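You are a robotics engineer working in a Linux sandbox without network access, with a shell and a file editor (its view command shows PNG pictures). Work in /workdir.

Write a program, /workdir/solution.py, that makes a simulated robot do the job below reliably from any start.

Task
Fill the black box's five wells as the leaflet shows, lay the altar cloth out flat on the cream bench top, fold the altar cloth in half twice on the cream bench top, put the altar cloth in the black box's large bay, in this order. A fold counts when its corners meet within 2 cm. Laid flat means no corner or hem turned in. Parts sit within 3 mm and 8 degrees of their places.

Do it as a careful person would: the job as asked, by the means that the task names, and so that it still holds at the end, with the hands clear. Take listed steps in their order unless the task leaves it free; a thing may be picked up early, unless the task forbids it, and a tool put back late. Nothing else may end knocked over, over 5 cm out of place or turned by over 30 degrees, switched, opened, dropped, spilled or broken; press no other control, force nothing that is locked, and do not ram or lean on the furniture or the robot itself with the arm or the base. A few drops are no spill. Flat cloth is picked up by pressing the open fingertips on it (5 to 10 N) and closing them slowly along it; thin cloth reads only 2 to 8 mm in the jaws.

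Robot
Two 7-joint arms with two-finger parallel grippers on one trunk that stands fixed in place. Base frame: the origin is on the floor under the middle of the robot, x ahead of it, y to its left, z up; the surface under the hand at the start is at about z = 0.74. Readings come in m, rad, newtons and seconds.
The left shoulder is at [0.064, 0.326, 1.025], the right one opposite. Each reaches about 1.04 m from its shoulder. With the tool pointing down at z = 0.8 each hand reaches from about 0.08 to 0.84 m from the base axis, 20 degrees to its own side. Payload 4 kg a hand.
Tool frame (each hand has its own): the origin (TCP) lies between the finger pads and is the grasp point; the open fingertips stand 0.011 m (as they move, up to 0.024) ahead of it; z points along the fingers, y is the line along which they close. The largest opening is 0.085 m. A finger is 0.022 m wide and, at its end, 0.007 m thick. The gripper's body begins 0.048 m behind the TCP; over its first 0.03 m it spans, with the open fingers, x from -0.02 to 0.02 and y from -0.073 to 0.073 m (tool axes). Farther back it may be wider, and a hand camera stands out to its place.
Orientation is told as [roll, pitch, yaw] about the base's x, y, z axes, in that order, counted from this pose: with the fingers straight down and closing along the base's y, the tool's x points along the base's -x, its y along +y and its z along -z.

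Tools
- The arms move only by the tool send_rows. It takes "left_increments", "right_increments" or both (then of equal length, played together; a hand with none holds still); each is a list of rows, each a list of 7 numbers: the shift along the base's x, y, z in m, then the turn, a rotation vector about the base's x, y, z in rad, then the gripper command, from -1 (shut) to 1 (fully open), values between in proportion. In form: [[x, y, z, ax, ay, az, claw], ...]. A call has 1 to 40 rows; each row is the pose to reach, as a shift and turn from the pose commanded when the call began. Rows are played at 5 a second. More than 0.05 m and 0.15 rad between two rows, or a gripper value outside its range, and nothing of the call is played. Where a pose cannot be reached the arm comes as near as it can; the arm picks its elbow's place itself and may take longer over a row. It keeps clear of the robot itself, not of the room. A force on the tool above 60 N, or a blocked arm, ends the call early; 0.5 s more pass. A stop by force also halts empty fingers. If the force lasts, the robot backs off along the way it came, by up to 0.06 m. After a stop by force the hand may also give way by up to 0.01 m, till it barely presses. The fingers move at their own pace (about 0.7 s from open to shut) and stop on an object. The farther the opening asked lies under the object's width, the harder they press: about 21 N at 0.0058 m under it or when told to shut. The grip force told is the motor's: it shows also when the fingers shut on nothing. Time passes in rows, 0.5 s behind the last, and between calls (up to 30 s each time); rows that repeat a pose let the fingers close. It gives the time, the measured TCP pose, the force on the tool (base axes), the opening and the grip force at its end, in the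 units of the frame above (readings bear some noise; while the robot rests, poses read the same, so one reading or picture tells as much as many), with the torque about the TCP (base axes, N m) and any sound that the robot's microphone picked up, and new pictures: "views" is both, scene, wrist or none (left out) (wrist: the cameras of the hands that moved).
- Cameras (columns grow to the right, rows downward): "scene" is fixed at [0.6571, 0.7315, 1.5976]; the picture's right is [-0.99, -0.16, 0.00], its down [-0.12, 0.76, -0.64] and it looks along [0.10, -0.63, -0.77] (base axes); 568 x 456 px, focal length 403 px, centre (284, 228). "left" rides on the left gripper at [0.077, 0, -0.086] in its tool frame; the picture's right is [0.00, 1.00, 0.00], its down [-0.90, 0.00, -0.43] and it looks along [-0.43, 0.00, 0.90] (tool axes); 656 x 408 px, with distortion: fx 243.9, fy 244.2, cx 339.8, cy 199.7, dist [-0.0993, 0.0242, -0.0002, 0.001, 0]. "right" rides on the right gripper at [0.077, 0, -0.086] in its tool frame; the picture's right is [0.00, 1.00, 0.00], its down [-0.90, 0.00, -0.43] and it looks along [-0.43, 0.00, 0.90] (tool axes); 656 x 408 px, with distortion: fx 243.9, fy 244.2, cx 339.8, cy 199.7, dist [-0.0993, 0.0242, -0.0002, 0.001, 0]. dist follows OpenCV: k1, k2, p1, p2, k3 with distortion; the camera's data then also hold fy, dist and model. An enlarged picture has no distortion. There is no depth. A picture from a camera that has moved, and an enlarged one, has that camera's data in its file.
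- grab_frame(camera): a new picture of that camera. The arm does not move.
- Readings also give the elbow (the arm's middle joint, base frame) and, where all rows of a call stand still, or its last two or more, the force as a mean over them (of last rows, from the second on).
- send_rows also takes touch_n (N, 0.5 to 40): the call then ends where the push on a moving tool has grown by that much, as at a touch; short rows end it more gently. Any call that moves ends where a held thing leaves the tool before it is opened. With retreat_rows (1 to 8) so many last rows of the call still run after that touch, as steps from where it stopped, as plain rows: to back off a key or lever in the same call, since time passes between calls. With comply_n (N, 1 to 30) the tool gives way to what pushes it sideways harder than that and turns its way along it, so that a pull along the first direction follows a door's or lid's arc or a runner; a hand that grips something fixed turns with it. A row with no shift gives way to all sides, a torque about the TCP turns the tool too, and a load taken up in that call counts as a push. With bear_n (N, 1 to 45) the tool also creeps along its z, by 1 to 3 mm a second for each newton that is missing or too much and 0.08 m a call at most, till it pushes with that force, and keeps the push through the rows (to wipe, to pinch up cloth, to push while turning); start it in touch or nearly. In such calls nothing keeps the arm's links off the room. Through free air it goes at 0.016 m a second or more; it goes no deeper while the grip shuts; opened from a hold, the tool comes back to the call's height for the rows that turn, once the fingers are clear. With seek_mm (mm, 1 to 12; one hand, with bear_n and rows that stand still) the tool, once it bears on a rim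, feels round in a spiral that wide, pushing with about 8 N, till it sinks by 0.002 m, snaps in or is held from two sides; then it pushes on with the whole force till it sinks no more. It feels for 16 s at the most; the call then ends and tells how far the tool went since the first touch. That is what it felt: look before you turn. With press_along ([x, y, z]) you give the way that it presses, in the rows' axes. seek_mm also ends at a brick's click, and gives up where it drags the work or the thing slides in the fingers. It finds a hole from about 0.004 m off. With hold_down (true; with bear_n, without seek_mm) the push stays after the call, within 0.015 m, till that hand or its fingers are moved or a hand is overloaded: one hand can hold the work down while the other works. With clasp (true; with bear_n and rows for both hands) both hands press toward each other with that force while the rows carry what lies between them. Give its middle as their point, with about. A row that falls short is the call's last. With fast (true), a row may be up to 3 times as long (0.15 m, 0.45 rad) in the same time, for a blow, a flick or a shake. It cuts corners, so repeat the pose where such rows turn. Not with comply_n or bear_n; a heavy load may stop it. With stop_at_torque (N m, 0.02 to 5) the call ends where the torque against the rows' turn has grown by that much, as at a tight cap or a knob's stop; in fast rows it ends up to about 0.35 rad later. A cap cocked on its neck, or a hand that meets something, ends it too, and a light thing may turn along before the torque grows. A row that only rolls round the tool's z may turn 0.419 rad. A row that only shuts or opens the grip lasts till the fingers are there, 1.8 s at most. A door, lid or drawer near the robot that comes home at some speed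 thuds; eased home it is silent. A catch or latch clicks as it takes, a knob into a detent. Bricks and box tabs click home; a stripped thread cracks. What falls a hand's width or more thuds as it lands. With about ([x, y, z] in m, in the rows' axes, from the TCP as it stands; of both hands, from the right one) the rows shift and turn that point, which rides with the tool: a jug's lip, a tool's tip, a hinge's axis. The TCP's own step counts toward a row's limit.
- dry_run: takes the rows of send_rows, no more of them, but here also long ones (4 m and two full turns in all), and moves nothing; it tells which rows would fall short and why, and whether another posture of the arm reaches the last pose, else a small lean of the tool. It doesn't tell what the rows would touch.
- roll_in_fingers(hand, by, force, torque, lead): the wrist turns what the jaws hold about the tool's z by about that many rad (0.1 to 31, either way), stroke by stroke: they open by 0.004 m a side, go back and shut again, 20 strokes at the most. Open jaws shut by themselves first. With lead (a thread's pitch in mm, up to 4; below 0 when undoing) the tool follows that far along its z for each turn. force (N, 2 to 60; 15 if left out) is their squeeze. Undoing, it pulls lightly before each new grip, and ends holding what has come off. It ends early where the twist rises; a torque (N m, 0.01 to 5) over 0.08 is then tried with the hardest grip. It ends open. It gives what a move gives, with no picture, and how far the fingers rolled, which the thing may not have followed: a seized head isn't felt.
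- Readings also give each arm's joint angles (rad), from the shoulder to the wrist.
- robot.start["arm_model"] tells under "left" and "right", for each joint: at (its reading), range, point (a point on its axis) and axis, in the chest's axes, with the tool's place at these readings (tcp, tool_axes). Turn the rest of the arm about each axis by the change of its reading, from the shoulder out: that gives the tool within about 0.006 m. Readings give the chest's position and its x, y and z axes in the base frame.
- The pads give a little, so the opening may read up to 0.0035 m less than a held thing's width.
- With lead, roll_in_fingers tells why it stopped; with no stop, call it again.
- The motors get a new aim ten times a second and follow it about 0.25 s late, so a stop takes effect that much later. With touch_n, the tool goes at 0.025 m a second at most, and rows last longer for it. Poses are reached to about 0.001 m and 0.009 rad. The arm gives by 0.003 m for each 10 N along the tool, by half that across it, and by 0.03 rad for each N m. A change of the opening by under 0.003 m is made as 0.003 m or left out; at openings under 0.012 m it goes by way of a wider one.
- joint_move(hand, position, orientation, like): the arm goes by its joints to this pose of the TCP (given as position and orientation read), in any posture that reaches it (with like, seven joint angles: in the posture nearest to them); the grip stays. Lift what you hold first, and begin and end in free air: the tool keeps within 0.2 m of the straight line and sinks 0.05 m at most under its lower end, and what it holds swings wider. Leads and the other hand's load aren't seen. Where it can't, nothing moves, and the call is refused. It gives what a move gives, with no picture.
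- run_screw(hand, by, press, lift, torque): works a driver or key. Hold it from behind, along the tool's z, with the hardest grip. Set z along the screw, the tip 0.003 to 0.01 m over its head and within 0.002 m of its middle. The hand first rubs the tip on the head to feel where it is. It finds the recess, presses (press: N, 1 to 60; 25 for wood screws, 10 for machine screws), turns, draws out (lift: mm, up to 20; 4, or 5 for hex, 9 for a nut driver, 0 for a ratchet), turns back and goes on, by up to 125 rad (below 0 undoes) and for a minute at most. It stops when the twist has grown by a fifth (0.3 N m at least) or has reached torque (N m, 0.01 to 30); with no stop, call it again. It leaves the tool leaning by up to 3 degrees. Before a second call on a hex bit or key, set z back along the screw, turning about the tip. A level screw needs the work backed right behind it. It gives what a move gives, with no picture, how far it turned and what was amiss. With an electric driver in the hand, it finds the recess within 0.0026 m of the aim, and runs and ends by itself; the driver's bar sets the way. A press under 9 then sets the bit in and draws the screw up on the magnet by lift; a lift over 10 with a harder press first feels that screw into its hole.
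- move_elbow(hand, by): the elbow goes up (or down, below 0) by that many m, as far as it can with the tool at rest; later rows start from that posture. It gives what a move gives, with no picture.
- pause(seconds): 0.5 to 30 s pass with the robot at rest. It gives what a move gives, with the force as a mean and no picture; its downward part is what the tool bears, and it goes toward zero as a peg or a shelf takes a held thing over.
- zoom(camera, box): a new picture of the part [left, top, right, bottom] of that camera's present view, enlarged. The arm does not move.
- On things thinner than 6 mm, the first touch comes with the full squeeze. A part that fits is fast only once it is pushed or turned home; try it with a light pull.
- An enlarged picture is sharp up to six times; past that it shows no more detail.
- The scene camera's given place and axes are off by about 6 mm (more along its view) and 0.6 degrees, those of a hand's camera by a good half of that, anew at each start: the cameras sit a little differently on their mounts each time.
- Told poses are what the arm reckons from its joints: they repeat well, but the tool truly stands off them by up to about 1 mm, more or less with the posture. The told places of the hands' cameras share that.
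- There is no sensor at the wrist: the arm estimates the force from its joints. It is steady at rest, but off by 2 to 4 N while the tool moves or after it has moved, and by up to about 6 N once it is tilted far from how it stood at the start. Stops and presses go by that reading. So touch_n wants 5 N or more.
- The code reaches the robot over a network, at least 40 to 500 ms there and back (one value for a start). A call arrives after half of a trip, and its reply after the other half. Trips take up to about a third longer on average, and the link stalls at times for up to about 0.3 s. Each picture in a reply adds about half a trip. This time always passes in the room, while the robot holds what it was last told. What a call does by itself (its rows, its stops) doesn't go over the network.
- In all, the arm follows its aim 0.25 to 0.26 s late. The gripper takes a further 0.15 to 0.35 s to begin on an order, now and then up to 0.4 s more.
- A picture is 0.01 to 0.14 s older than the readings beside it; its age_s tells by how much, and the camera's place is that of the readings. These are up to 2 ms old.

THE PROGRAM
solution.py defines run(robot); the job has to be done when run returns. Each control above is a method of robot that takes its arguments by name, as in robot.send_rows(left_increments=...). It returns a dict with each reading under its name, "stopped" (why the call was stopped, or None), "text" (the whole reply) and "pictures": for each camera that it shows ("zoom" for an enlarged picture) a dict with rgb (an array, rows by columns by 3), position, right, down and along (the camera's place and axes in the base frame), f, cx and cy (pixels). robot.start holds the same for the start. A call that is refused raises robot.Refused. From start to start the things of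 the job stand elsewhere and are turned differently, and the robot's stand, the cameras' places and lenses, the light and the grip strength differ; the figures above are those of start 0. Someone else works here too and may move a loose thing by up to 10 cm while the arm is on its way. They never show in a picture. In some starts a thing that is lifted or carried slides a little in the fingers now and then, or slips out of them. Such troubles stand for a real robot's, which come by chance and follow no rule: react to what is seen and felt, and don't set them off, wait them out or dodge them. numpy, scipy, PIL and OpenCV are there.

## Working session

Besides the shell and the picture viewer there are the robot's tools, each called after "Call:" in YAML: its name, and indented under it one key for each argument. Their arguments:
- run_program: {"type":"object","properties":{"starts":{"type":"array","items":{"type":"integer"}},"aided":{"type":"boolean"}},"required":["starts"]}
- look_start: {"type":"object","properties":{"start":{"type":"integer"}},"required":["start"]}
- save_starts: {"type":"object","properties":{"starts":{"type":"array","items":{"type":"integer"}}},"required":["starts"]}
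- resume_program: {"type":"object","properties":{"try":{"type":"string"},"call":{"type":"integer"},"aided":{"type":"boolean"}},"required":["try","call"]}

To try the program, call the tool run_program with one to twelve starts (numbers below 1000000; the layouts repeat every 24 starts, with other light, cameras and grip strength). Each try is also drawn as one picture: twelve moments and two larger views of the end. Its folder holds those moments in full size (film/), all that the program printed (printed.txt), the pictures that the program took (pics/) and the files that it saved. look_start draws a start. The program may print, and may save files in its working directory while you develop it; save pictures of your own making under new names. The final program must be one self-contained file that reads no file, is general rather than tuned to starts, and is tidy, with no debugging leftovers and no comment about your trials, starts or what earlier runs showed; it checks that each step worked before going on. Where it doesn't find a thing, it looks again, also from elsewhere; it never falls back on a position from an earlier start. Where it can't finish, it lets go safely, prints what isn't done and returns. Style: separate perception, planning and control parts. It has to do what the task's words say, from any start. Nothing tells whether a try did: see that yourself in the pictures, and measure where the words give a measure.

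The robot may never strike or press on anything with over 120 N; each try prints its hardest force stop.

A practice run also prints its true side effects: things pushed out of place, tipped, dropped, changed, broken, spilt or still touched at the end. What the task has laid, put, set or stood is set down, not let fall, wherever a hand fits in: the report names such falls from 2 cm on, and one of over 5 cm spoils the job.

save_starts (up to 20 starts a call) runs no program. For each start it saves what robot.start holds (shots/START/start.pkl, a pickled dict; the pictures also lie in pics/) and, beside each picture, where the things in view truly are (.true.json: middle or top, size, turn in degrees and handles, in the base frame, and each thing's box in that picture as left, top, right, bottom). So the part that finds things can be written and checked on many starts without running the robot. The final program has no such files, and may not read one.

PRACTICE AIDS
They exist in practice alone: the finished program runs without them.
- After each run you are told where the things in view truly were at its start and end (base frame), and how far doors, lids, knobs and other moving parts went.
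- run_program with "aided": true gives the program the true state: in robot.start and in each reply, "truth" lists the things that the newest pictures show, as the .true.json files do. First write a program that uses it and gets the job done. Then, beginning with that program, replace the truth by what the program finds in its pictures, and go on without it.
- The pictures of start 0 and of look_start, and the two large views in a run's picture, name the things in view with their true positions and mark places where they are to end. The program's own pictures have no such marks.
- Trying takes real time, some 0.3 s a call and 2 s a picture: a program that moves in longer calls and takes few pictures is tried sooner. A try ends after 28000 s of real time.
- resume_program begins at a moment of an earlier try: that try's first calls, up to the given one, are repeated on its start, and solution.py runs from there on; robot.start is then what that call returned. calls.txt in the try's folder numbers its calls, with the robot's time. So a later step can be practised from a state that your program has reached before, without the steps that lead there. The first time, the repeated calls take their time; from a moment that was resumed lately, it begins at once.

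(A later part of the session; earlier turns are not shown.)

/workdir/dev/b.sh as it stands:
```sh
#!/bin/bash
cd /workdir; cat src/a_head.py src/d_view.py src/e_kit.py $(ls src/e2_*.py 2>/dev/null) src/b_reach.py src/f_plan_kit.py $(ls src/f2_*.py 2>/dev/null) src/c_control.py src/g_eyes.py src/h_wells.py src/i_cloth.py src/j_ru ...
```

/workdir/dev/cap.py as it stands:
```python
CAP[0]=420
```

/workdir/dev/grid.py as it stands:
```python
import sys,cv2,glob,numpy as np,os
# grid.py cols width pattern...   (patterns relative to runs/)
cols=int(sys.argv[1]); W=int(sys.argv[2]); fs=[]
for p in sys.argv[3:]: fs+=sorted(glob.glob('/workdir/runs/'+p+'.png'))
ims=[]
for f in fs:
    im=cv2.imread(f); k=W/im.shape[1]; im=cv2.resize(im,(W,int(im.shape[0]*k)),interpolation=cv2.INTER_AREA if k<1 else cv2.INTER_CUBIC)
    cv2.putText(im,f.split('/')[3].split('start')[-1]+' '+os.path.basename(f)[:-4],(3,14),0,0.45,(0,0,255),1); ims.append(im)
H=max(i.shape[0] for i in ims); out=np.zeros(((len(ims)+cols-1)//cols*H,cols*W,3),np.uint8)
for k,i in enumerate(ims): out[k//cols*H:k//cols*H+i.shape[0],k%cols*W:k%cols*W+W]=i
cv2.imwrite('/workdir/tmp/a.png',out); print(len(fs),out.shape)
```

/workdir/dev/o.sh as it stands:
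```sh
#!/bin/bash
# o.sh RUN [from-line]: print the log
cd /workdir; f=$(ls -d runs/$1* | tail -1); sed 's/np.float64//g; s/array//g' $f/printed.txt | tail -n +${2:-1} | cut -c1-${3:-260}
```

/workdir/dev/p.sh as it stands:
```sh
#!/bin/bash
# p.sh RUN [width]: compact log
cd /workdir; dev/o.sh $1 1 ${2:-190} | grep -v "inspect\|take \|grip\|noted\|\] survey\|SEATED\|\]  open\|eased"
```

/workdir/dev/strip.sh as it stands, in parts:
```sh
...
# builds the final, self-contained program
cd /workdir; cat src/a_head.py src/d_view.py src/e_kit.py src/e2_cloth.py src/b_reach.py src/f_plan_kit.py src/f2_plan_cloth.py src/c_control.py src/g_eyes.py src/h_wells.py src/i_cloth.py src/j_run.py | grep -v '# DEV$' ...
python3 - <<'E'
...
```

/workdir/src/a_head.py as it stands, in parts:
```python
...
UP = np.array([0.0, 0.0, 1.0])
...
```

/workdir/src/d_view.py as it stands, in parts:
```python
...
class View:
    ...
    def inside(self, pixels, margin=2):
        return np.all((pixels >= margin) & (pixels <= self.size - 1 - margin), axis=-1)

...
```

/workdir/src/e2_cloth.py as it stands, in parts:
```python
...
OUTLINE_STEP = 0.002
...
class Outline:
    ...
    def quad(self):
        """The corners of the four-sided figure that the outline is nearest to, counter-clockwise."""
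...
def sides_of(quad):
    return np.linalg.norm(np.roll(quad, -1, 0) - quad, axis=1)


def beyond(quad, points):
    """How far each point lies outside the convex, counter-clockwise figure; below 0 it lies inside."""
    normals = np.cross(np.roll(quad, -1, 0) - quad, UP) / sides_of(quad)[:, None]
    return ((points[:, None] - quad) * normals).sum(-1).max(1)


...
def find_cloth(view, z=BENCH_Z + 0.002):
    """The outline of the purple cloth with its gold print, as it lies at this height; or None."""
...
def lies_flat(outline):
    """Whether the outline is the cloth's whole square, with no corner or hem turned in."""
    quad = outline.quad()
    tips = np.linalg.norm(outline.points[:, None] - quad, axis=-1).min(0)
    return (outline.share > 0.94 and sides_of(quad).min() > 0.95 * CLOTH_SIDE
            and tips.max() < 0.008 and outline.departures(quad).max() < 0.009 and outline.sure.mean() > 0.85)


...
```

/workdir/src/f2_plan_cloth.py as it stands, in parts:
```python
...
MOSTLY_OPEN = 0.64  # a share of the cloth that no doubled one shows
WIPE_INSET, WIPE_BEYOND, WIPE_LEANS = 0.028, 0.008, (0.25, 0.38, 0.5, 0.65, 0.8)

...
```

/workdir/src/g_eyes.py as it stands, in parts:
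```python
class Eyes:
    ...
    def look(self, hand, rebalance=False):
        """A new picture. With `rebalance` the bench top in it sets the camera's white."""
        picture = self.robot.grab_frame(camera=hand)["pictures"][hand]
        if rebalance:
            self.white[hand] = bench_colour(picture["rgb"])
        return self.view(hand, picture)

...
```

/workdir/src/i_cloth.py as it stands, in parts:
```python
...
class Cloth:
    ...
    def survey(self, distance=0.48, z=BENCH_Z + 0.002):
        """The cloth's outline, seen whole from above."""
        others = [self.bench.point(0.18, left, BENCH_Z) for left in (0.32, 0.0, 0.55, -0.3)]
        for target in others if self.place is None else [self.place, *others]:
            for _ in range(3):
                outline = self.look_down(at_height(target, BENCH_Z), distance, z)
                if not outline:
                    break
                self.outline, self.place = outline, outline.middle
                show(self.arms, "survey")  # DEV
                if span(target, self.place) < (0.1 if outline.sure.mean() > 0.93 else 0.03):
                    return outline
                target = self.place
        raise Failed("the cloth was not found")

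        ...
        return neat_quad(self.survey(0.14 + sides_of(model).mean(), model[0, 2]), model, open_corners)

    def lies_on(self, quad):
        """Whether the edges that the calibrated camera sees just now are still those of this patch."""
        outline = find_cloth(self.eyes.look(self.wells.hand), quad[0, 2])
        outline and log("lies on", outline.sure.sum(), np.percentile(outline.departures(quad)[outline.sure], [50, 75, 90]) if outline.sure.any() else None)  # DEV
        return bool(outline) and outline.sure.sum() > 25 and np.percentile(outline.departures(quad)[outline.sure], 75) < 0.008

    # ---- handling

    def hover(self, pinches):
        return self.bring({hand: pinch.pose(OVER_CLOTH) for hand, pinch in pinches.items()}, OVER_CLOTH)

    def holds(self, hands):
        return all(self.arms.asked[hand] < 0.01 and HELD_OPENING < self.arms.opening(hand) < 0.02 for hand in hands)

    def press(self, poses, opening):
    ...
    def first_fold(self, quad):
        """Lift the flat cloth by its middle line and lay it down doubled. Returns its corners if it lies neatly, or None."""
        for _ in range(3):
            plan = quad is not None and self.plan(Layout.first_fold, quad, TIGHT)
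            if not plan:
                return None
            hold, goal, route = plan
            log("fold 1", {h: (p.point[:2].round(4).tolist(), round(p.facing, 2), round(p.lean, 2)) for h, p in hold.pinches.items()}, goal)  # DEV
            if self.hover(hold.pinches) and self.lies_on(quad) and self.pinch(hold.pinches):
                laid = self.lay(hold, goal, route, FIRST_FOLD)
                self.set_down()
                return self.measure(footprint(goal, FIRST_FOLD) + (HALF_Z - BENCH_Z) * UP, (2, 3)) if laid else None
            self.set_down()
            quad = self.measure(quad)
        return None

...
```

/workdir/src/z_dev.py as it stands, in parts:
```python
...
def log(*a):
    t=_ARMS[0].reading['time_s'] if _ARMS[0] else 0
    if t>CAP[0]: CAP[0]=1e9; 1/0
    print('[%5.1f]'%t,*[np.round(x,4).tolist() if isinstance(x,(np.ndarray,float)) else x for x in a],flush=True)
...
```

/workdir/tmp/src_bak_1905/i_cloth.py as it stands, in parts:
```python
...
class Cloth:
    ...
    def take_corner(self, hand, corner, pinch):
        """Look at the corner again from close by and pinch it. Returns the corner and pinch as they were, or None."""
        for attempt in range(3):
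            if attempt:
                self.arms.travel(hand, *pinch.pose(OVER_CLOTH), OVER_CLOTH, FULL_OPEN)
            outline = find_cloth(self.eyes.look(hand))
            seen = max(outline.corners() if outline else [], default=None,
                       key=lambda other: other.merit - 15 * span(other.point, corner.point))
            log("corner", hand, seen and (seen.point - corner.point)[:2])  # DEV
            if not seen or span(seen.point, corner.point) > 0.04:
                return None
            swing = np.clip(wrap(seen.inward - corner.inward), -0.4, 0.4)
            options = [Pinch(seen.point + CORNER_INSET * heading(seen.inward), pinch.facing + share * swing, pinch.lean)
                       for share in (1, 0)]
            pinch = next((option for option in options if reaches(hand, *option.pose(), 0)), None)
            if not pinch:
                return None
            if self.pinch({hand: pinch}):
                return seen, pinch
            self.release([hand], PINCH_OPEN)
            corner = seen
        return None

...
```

```bash
cd /workdir && dev/p.sh 084 200 | head -60; ls runs/084*/pics | grep png | tr '\n' ' '
```

```text
[180.8] edge Frame(origin=([ 0.38194156, -0.38194156,  0.        ]), yaw=(-0.7853981633974483)) Frame(origin=([ 0.38135189, -0.38172641,  0.        ]), yaw=(-0.7858889616123746))
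[183.8] flat? False 0.64 dep 0.105 (763 -142 m1.0) (601 -209 m0.9) (521 -466 m0.8) (812 -447 m0.9)
[183.8] wipe {'right': ([0.545, -0.451], [0.691, -0.534]), 'left': ([0.624, -0.225], [0.488, -0.331])}
[195.4] wiped open 0.87 top 0.764 (714 -140 1) (465 -332 1) (685 -560 2) (848 -425 1) 314 421 315 317 394 212
[200.9] flat? False 0.87 dep 0.033 (846 -423 m0.9) (712 -143 m1.0) (459 -327 m0.5) (662 -558 m0.8)
[200.9] wipe {'right': ([0.821, -0.411], [0.863, -0.363]), 'left': ([0.487, -0.329], [0.456, -0.363])}
[214.6] wiped open 0.97 top 0.752 (667 -154 1) (431 -359 7) (660 -572 1) (895 -370 10) 313 418 314 313 464 310
[220.2] flat? False 0.92 dep 0.008 (878 -369 m0.9) (664 -158 m1.0) (433 -361 m0.5) (656 -569 m0.7)
[220.2] wipe {'left': ([0.663, -0.186], [0.659, -0.159]), 'right': ([0.656, -0.541], [0.659, -0.566])}
[232.1] wiped open 0.98 top 0.754 (657 -130 1) (446 -364 1) (659 -593 1) (874 -362 1) 315 463 318 313 428 316
[237.2] flat? False 0.93 dep 0.007 (870 -362 m0.9) (655 -139 m0.9) (448 -364 m0.6) (659 -584 m0.9)
[237.2] wipe {'right': ([0.842, -0.362], [0.863, -0.363]), 'left': ([0.476, -0.365], [0.456, -0.363])}
[249.6] wiped open 0.98 top 0.751 (661 -149 1) (431 -361 5) (662 -574 1) (894 -362 10) 313 425 316 314 463 314
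[255.1] flat? False 0.94 dep 0.007 (883 -364 m1.0) (659 -152 m1.0) (437 -362 m0.6) (657 -571 m0.7)
[255.1] wipe {'right': ([0.657, -0.543], [0.659, -0.566]), 'left': ([0.659, -0.18], [0.659, -0.159])}
[267.0] wiped open 0.96 top 0.754 (661 -130 1) (448 -362 1) (661 -592 1) (876 -362 1) 315 462 316 313 428 315
[271.5] flat? False 0.94 dep 0.007 (873 -362 m1.0) (658 -143 m1.0) (448 -362 m0.7) (660 -588 m0.8)
[271.5] spread 0.245 {'right': ([0.838, -0.362], 0.01, (0.35)), 'left': ([0.658, -0.178], -1.59, (0.6))}
[295.9] stretched 0.2444 [([0. , 0.8, 2.2]), ([-0.1,  1. , -0.9])] [0.002, 0.0023]
[299.2] hang open 0.27 top 1.067 (476 -354 307) (424 -404 76) (585 -625 53) (655 -573 295) 242 387 283 274 360 257
[303.9] stop stopped in row 18 (right hand): the held thing left the tool; the commanded pose is now the measured one []
[312.6] flat? False 0.86 dep 0.041 (898 -338 m1.0) (695 -115 m0.9) (511 -297 m0.7) (672 -549 m0.7)
[312.6] wipe {'left': ([0.533, -0.315], [0.488, -0.331]), 'right': ([0.87, -0.337], [0.895, -0.331])}
[325.9] wiped open 0.97 top 0.753 (691 -119 1) (463 -334 7) (692 -544 1) (927 -331 1) 313 425 317 311 464 317
[331.0] flat? False 0.93 dep 0.007 (918 -331 m0.9) (691 -124 m1.0) (473 -334 m0.6) (690 -542 m0.7)
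[331.0] wipe {'left': ([0.69, -0.152], [0.691, -0.128]), 'right': ([0.691, -0.514], [0.691, -0.534])}
[343.2] wiped open 0.96 top 0.754 (692 -100 1) (480 -333 1) (692 -561 1) (907 -331 1) 315 461 316 311 427 315
[347.7] flat? False 0.93 dep 0.008 (903 -331 m0.9) (690 -106 m0.9) (481 -334 m0.6) (691 -550 m0.8)
[347.7] wipe {'left': ([0.509, -0.333], [0.488, -0.331]), 'right': ([0.875, -0.331], [0.895, -0.331])}
[360.3] wiped open 0.97 top 0.748 (694 -115 1) (464 -326 2) (693 -542 1) (928 -329 1) 312 427 317 315 464 317
[365.9] flat? True 0.94 dep 0.006 (923 -330 m0.9) (700 -118 m0.7) (478 -329 m0.7) (699 -539 m0.6)
[365.9] fold 1 {'right': ([0.7918, -0.4215], -0.75, (0.35)), 'left': ([0.6019, -0.2431], -0.75, (0.35))} Frame(origin=([ 0.80640805, -0.20869385,  0.74      ]), yaw=(3.926500018772315))
[372.6] lies on 384 [0.0041, 0.0408, 0.0609]
[377.9] neat? [0.3108, 0.3114, 0.3143, 0.3123] 0.0057 gaps [] [[0.4713, -0.3302], [0.6983, -0.5425], [0.9272, -0.3313], [0.6984, -0.1158]]
[377.9] fold 1 {'right': ([0.7917, -0.4213], -0.75, (0.35)), 'left': ([0.6018, -0.243], -0.75, (0.35))} Frame(origin=([ 0.80640805, -0.20869385,  0.74      ]), yaw=(3.926500018772315))
[384.1] lies on 363 [0.0035, 0.0416, 0.0592]
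[388.7] neat? [0.311, 0.3124, 0.315, 0.3125] 0.0059 gaps [] [[0.4714, -0.3303], [0.6982, -0.5431], [0.928, -0.3316], [0.6987, -0.1157]]
[388.7] fold 1 {'right': ([0.7921, -0.4217], -0.75, (0.35)), 'left': ([0.6019, -0.243], -0.75, (0.35))} Frame(origin=([ 0.80640805, -0.20869385,  0.74      ]), yaw=(3.926500018772315))
[394.9] lies on 354 [0.0041, 0.0435, 0.0618]
[400.2] neat? [0.3106, 0.312, 0.3144, 0.312] 0.0055 gaps [] [[0.4715, -0.3301], [0.6977, -0.5429], [0.9272, -0.3316], [0.6984, -0.116]]
[400.2] AGAIN after 1
[403.1] flat? True 0.94 dep 0.006 (923 -329 m0.9) (699 -118 m0.8) (478 -329 m0.7) (699 -539 m0.7)
[403.1] fold 1 {'right': ([0.7916, -0.4214], -0.76, (0.35)), 'left': ([0.6018, -0.2427], -0.76, (0.35))} Frame(origin=([ 0.80640805, -0.20869385,  0.74      ]), yaw=(3.926500018772315))
stop division by zero
[409.3] end open 0.97 top 0.75 (699 -116 1) (477 -329 1) (698 -541 1) (926 -330 1) 308 425 312 306 449 311
[409.3] cpu 8.7467 real 523.278
113_zoom.png 115_left.png 115_right.png 116_scene.png 119_right.png 122_right.png 123_zoom.png 131_right.png 132_zoom.png 141_right.png 142_zoom.png 150_right.png 151_zoom.png 159_right.png 160_zoom.png 168_right.png 169_zoom.png 185_right.png 186_zoom.png 194_right.png 195_zoom.png 203_right.png 204_zoom.png 212_right.png 213_zoom.png 215_right.png 217_right.png 218_zoom.png 220_right.png 223_right.png 224_zoom.png 226_right.png 228_right.png 229_zoom.png 231_right.png 232_zoom.png 235_right.png 
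```

View /workdir/runs/084_start16/film.png

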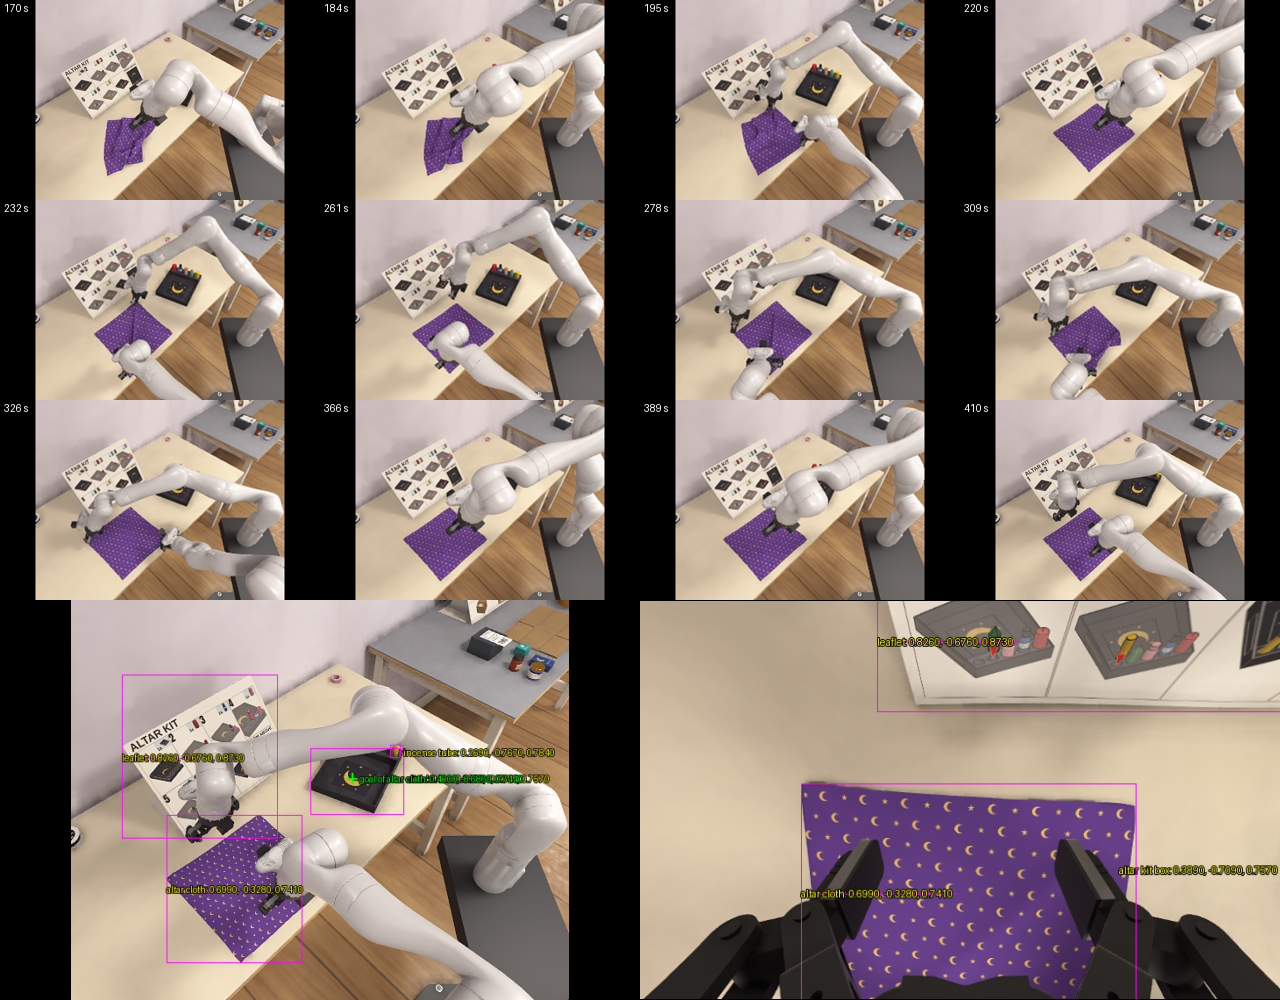

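```bash
cd /workdir && python3 dev/grid.py 2 650 '084_start16/pics/215_right' '084_start16/pics/132_zoom' '084_start16/pics/142_zoom' '084_start16/pics/213_zoom'
```

```text
4 (816, 1300, 3)
```

View /workdir/tmp/a.png

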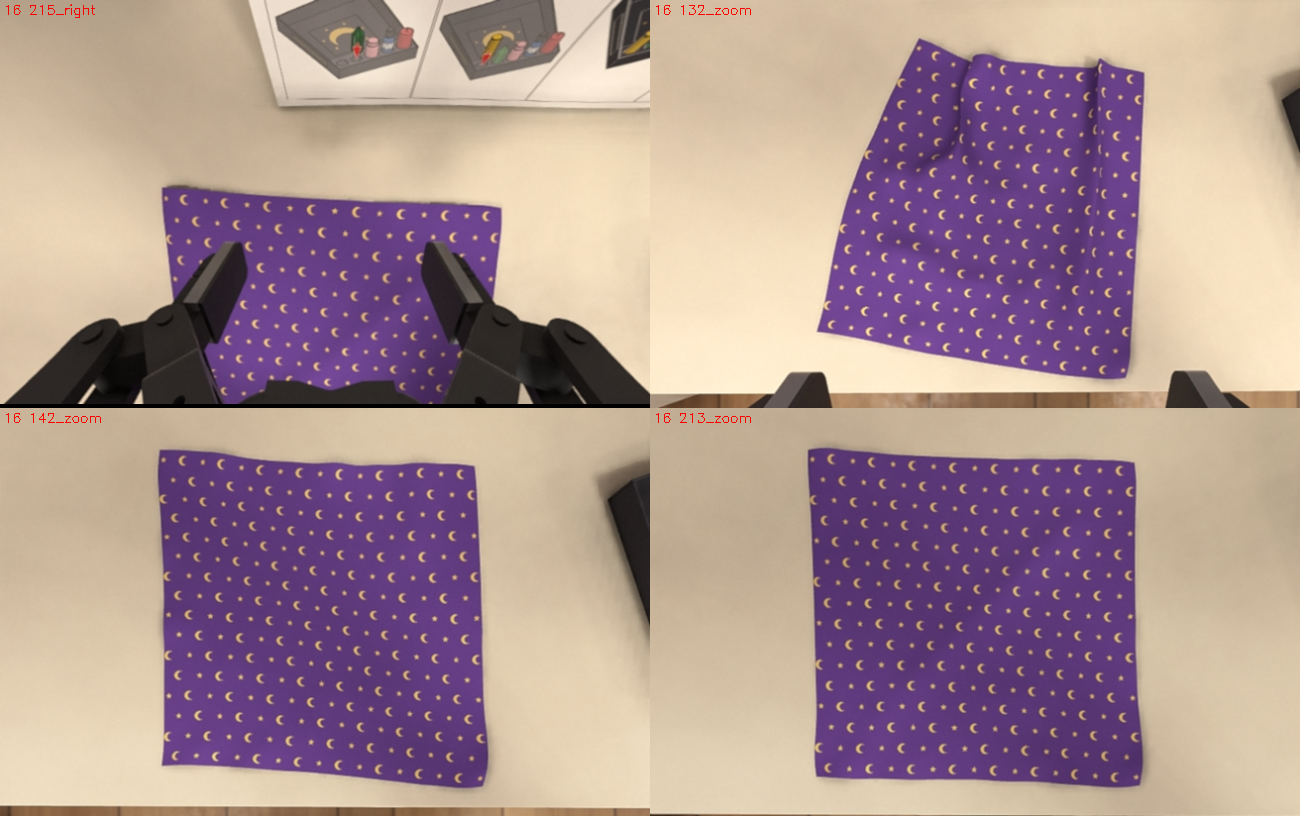

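```bash
cd /workdir && python3 - <<'E'
p='src/e2_cloth.py'; s=open(p).read()
s=s.replace('''def beyond(quad, points):
    """How far each point lies outside the convex, counter-clockwise figure; below 0 it lies inside."""
    normals = np.cross(np.roll(quad, -1, 0) - quad, UP) / sides_of(quad)[:, None]
    return ((points[:, None] - quad) * normals).sum(-1).max(1)
''','''def beyond_sides(quad, points):
    """How far each point lies outside each side of the counter-clockwise figure; below 0 it lies inside."""
    normals = np.cross(np.roll(quad, -1, 0) - quad, UP) / sides_of(quad)[:, None]
    return ((points[:, None] - quad) * normals).sum(-1)


def beyond(quad, points):
    return beyond_sides(quad, points).max(1)
''')
s=s.replace("outline.share > 0.94 and","outline.share > 0.93 and")
open(p,'w').write(s)
p='src/i_cloth.py'; s=open(p).read()
a=s.index('    def lies_on'); b=s.index('    # ---- handling')
s=s[:a]+'''    def lies_on(self, quad):
        """Whether the calibrated camera sees edges of the cloth just now on this patch's sides, lengthwise and across."""
        outline = find_cloth(self.eyes.look(self.wells.hand), quad[0, 2])
        on_side = np.abs(beyond_sides(quad, outline.points[outline.sure] if outline else quad)) < 0.008
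        log("lies on", on_side.sum(0))  # DEV
        return min(on_side[:, ::2].sum(), on_side[:, 1::2].sum()) * OUTLINE_STEP > 0.07

'''+s[b:]
s=s.replace('''        for _ in range(3):
            plan = quad is not None''','''        for attempt in range(3):
            plan = quad is not None''')
s=s.replace("and self.lies_on(quad) and self.pinch","and (attempt or self.lies_on(quad)) and self.pinch")
open(p,'w').write(s)
p='src/f2_plan_cloth.py'; s=open(p).read()
s=s.replace("WIPE_LEANS = 0.028, 0.008,","WIPE_LEANS = 0.028, 0.003,")
open(p,'w').write(s)
E
dev/b.sh e58
```

```text
(no output)
```

Call:
resume_program:
  try: "078_start16"
  call: 87
  aided: true

```text
start 16: the program ran to its end; ended at 405 s after 90 calls; force stops 0; side effects: ak cloth is still touched; picture: runs/085_start16/film.png
truly, at the start (base frame, m): altar kit box middle [0.387, -0.71, 0.757], turned -116.0 degrees; votive candle middle [0.175, -0.656, 0.769], turned -153.0 degrees; moon oil bottle middle [0.322, -0.527, 0.779], turned -107.0 degrees; rose salt jar middle [0.191, -0.828, 0.771], turned -146.0 degrees; jade point middle [0.23, -0.593, 0.776], turned -116.0 degrees; incense tube middle [0.154, -0.755, 0.772], turned -102.0 degrees; altar cloth middle [0.761, -0.267, 0.761], its own corners [[0.743, -0.145, 0.742], [0.652, -0.262, 0.741], [0.655, -0.333, 0.741], [0.869, -0.331, 0.741]], 33% lying open; cream bench top top [0.672, -0.601, 0.74], turned 135.0 degrees; black box's large bay top [0.399, -0.687, 0.744], turned 154.0 degrees
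truly, at the end (base frame, m): altar kit box middle [0.389, -0.709, 0.757], turned -116.0 degrees; votive candle middle [0.415, -0.839, 0.781], turned -163.0 degrees; moon oil bottle middle [0.378, -0.821, 0.791], turned 113.0 degrees; rose salt jar middle [0.341, -0.802, 0.783], turned -146.0 degrees; jade point middle [0.304, -0.784, 0.788], turned -146.0 degrees; incense tube middle [0.269, -0.767, 0.784], turned -102.0 degrees; altar cloth middle [0.804, -0.17, 0.751], its own corners [[0.828, -0.167, 0.741], [0.708, -0.278, 0.748], [0.855, -0.134, 0.748], [0.888, -0.021, 0.745]], 38% lying open; cream bench top top [0.672, -0.601, 0.74], turned 135.0 degrees
lse 0.48 dep 0.014 (875 -355 m0.2) (559 -212 m0.6) (794 -442 m0.5)
[275.5] eased [0.0016]
[282.3] hang open 0.18 top 1.186 (1037 6 189) (1011 -3 414) (1014 8 158) (1023 77 44) 227 39 162 256 379 134
[288.0] laid open 0.42 top 0.783 (817 -199 8) (679 -301 11) (829 -136 9) (957 -29 1) 172 64 220 223 389 167
[290.6] released open 0.43 top 0.783 (816 -198 6) (683 -299 7) (830 -135 8) (957 -29 1) 167 65 220 220 385 166
[292.8] survey open 0.43 top 0.783 (816 -198 6) (683 -299 7) (830 -135 8) (957 -29 1) 167 65 220 220 385 166
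[292.8] flat? False 0.41 dep 0.053 (956 -32 m0.9) (686 -301 m0.6)
[309.6] eased [0.004]
[315.3] hang open 0.14 top 1.213 (1014 112 296) (1008 -2 414) (1053 84 253) (1067 57 151) 164 64 164 188 276 106
[320.9] laid open 0.38 top 0.782 (774 -193 17) (684 -301 4) (822 -76 18) (921 -32 1) 141 126 219 264 359 110
[323.9] released open 0.4 top 0.782 (774 -194 16) (684 -301 3) (821 -77 17) (921 -32 1) 140 126 219 263 359 111
[326.1] survey open 0.4 top 0.782 (774 -194 16) (684 -301 3) (821 -77 17) (921 -32 1) 140 126 219 263 359 111
[326.1] flat? False 0.38 dep 0.071 (920 -34 m0.9) (771 -50 m0.2) (687 -301 m0.5) (703 -323 m0.6)
[339.9] eased [0.002]
[344.8] hang open 0.16 top 1.194 (675 -314 205) (642 -293 76) (696 -318 173) (698 -285 411) 135 38 209 114 340 240
[350.4] laid open 0.56 top 0.785 (845 -136 1) (741 -207 9) (881 -133 1) (1007 17 1) 126 36 223 159 348 196
[353.1] released open 0.57 top 0.785 (844 -136 1) (741 -207 9) (881 -133 1) (1014 19 1) 125 37 230 159 354 202
[355.3] released open 0.57 top 0.785 (844 -136 1) (741 -207 9) (881 -133 1) (1014 19 1) 125 37 230 159 354 202
[358.0] survey open 0.57 top 0.785 (844 -136 1) (741 -207 9) (881 -133 1) (1014 19 1) 125 37 230 159 354 202
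[358.0] flat? False 0.56 dep 0.315 (1014 17 m0.3) (713 -224 m0.7)
[375.7] eased [0.0032]
[381.0] hang open 0.14 top 1.204 (1055 18 221) (1018 22 419) (1025 53 254) (984 50 130) 201 57 120 168 292 131
[386.6] laid open 0.38 top 0.785 (828 -170 1) (704 -278 5) (856 -133 9) (890 -19 1) 164 47 163 210 319 119
[389.0] released open 0.39 top 0.781 (828 -170 1) (708 -279 8) (855 -133 9) (888 -19 1) 162 46 162 207 316 119
[391.9] survey open 0.39 top 0.781 (828 -170 1) (708 -279 8) (855 -133 9) (888 -19 1) 162 46 162 207 316 119
[391.9] flat? False 0.37 dep 0.121 (888 -21 m0.9) (699 -313 m0.8) (928 -177 m0.3)
stop division by zero
[405.2] end open 0.38 top 0.781 (828 -167 1) (708 -278 8) (855 -134 8) (888 -21 5) 164 43 158 206 314 118
[405.2] cpu 5.158 real 713.2852
```

```bash
cd /workdir && dev/o.sh 085 1 220 | grep -v "survey" | head -32; python3 dev/grid.py 4 400 '085_start16/pics/*_zoom' 
```

```text
[180.8] edge Frame(origin=([ 0.38194156, -0.38194156,  0.        ]), yaw=(-0.7853981633974483)) Frame(origin=([ 0.38122111, -0.38159737,  0.        ]), yaw=(-0.7858914117930537))
[183.8] flat? False 0.64 dep 0.105 (762 -142 m1.0) (601 -209 m0.9) (521 -466 m0.8) (812 -447 m0.9)
[183.8] wipe {'right': ([0.545, -0.451], [0.691, -0.529]), 'left': ([0.625, -0.225], [0.493, -0.331])}
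[195.5] wiped open 0.85 top 0.765 (717 -142 1) (466 -333 1) (687 -560 1) (843 -431 1) 315 419 315 317 390 202
[201.1] flat? False 0.85 dep 0.123 (841 -428 m0.9) (716 -145 m1.0) (462 -329 m0.7) (668 -559 m0.6)
[201.1] wipe {'right': ([0.816, -0.416], [0.858, -0.363]), 'left': ([0.49, -0.33], [0.461, -0.363])}
[213.3] wiped open 0.98 top 0.748 (668 -148 1) (435 -360 1) (661 -579 1) (892 -369 1) 315 431 315 315 457 312
[218.9] flat? True 0.95 dep 0.007 (878 -369 m0.9) (662 -152 m1.0) (434 -361 m0.6) (657 -577 m0.7)
[218.9] fold 1 {'right': ([0.7486, -0.4593], 2.38, (-0.1)), 'left': ([0.5605, -0.2789], -0.76, (0.35))} Frame(origin=([ 0.76383036, -0.25097132,  0.74      ]), yaw=(3.926497568591636))
[227.1] lies on [69, 159, 77, 0]
[241.8] eased [0.0023, 0.0023]
[243.9] hang open 0.16 top 0.928 (514 -248 53) (518 -263 44) (733 -488 33) (728 -477 25) 18 326 315 311 300 14
[246.8] laid open 0.48 top 0.77 (557 -212 3) (561 -235 1) (795 -444 2) (780 -439 1) 23 332 318 314 299 16
[249.4] released open 0.49 top 0.772 (557 -212 3) (562 -236 1) (795 -444 1) (779 -440 1) 25 332 318 312 298 16
[255.8] neat? [0.3268, 0.1465, 0.3296, 0.1278] 0.0147 gaps [0.0, 0.0, 0.0025, 0.0] [[0.8825, -0.3595], [0.6545, -0.1253], [0.5464, -0.2242], [0.7893, -0.447]]
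[255.8] AGAIN after 1
[258.4] flat? False 0.48 dep 0.014 (875 -355 m0.2) (559 -212 m0.6) (794 -442 m0.5)
[275.5] eased [0.0016]
[282.3] hang open 0.18 top 1.186 (1037 6 189) (1011 -3 414) (1014 8 158) (1023 77 44) 227 39 162 256 379 134
[288.0] laid open 0.42 top 0.783 (817 -199 8) (679 -301 11) (829 -136 9) (957 -29 1) 172 64 220 223 389 167
[290.6] released open 0.43 top 0.783 (816 -198 6) (683 -299 7) (830 -135 8) (957 -29 1) 167 65 220 220 385 166
[292.8] flat? False 0.41 dep 0.053 (956 -32 m0.9) (686 -301 m0.6)
[309.6] eased [0.004]
[315.3] hang open 0.14 top 1.213 (1014 112 296) (1008 -2 414) (1053 84 253) (1067 57 151) 164 64 164 188 276 106
[320.9] laid open 0.38 top 0.782 (774 -193 17) (684 -301 4) (822 -76 18) (921 -32 1) 141 126 219 264 359 110
[323.9] released open 0.4 top 0.782 (774 -194 16) (684 -301 3) (821 -77 17) (921 -32 1) 140 126 219 263 359 111
[326.1] flat? False 0.38 dep 0.071 (920 -34 m0.9) (771 -50 m0.2) (687 -301 m0.5) (703 -323 m0.6)
[339.9] eased [0.002]
[344.8] hang open 0.16 top 1.194 (675 -314 205) (642 -293 76) (696 -318 173) (698 -285 411) 135 38 209 114 340 240
[350.4] laid open 0.56 top 0.785 (845 -136 1) (741 -207 9) (881 -133 1) (1007 17 1) 126 36 223 159 348 196
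[353.1] released open 0.57 top 0.785 (844 -136 1) (741 -207 9) (881 -133 1) (1014 19 1) 125 37 230 159 354 202
[355.3] released open 0.57 top 0.785 (844 -136 1) (741 -207 9) (881 -133 1) (1014 19 1) 125 37 230 159 354 202
10 (753, 1600, 3)
```

View /workdir/tmp/a.png

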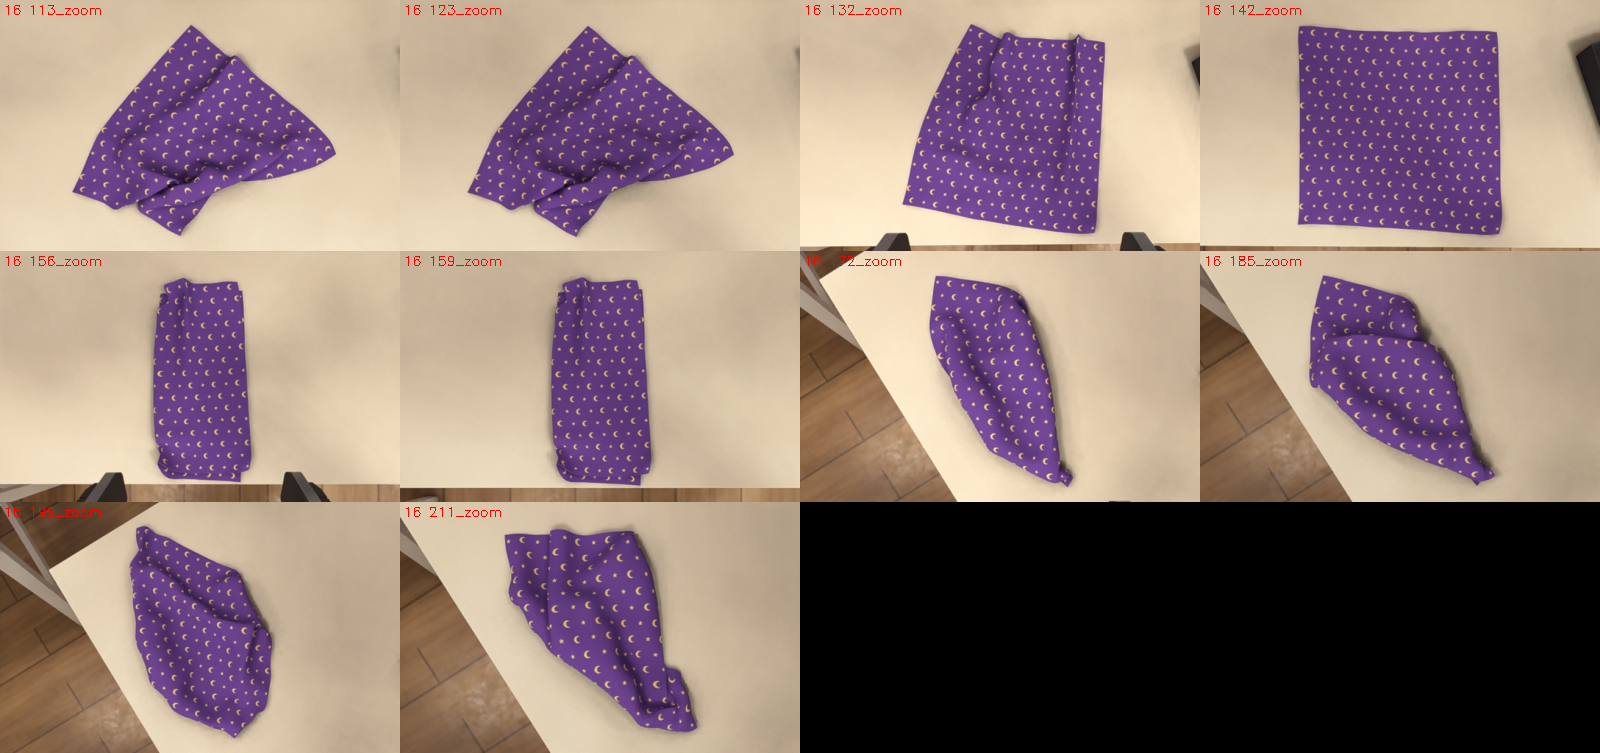

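```bash
cd /workdir && cat > dev/m30.py <<'E'
import re,glob,sys,numpy as np
for r in sorted(glob.glob('runs/0[7-9][0-9]_*')+glob.glob('runs/1[0-9][0-9]_*')):
    try: L=open(r+'/printed.txt').read().replace('np.float64','').split('\n')
    except: continue
    def cs(l):
        v=re.findall(r'\((-?[\d.]+) (-?[\d.]+) (-?[\d.]+)\)',l); v=np.array(v,float)
        if len(v) and np.abs(v).max()<3: v=(v-[0,0,.74])*1000
        return v
    last=None
    for i,l in enumerate(L):
        if ' survey open' in l: last=cs(l)
        if '] fold 1' in l and last is not None:
            nxt=[m for m in L[i+1:i+7] if ' hang open' in m]; rel=[m for m in L[i+1:i+9] if ' released open' in m]
            if not nxt or not rel: continue
            P={h:(np.array(eval(p))*1000,float(f),float(le)) for h,p,f,le in re.findall(r"'(\w+)': \((\[.*?\]), (-?[\d.]+), \(?(-?[\d.]+)",l)}
            yaw=float(re.search(r'yaw=\(?(-?[\d.e-]+)',l).group(1)); t=np.array([np.cos(yaw),np.sin(yaw)]); a=np.array([-t[1],t[0]])
            c=last[:,:2]; mid=c.mean(0); H=cs(nxt[0]); R=cs(rel[0])
            out=[]
            for side in (1,-1):
                k=[j for j in range(4) if side*((c[j]-mid)@a)>0]; k.sort(key=lambda j:(c[j]-mid)@t)  # top (near goal), bottom
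                h=min(P,key=lambda h:np.linalg.norm(P[h][0]-c[k].mean(0))); p=P[h][0]
                e=(p-c[k].mean(0))
                out.append('%s f%.1f l%.2f pinch t%+.1f in%.0f shear%+.0f | hang dz%+.0f da%+.0f z%.0f | laid dt%+.0f da%+.0f'%(h[0],P[h][1],P[h][2],e@t,-side*(e@a),(c[k[1]]-c[k[0]])@a,H[k[0],2]-H[k[1],2],(H[k[1],:2]-H[k[0],:2])@a,H[k,2].mean(),(R[k[1],:2]-R[k[0],:2])@t,(R[k[1],:2]-R[k[0],:2])@a))
            print(r[5:]); print('   '+'\n   '.join(out))
E
python3 dev/m30.py
```

```text
076_start14
   l f-1.5 l0.35 pinch t+6.0 in26 shear+4 | hang dz+1 da-17 z44 | laid dt+6 da-8
   r f1.6 l0.50 pinch t+2.8 in27 shear+2 | hang dz-2 da-14 z31 | laid dt-1 da-9
076_start6
   l f-1.6 l0.35 pinch t+3.6 in27 shear-2 | hang dz+0 da-8 z29 | laid dt+5 da-9
   r f1.6 l0.35 pinch t+0.3 in24 shear-2 | hang dz+1 da-4 z32 | laid dt+1 da-4
080_start16
   l f-0.8 l0.35 pinch t+1.4 in24 shear+18 | hang dz-1 da+10 z34 | laid dt+40 da+1
   r f2.4 l-0.10 pinch t+1.7 in24 shear+9 | hang dz+6 da+4 z32 | laid dt+40 da+6
081_start22
   l f-1.5 l0.35 pinch t+4.8 in30 shear+15 | hang dz-4 da-8 z26 | laid dt+4 da-10
   r f1.6 l0.50 pinch t-3.3 in25 shear+16 | hang dz+2 da-6 z30 | laid dt+4 da-7
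085_start16
   r f2.4 l-0.10 pinch t+3.3 in23 shear-11 | hang dz-8 da+11 z29 | laid dt-8 da+14
   l f-0.8 l0.35 pinch t+7.7 in26 shear-12 | hang dz+9 da+13 z48 | laid dt+13 da+21
```

```bash
cd /workdir && echo 'CAP[0]=400' > dev/cap.py && dev/b.sh cap
```

```text
(no output)
```

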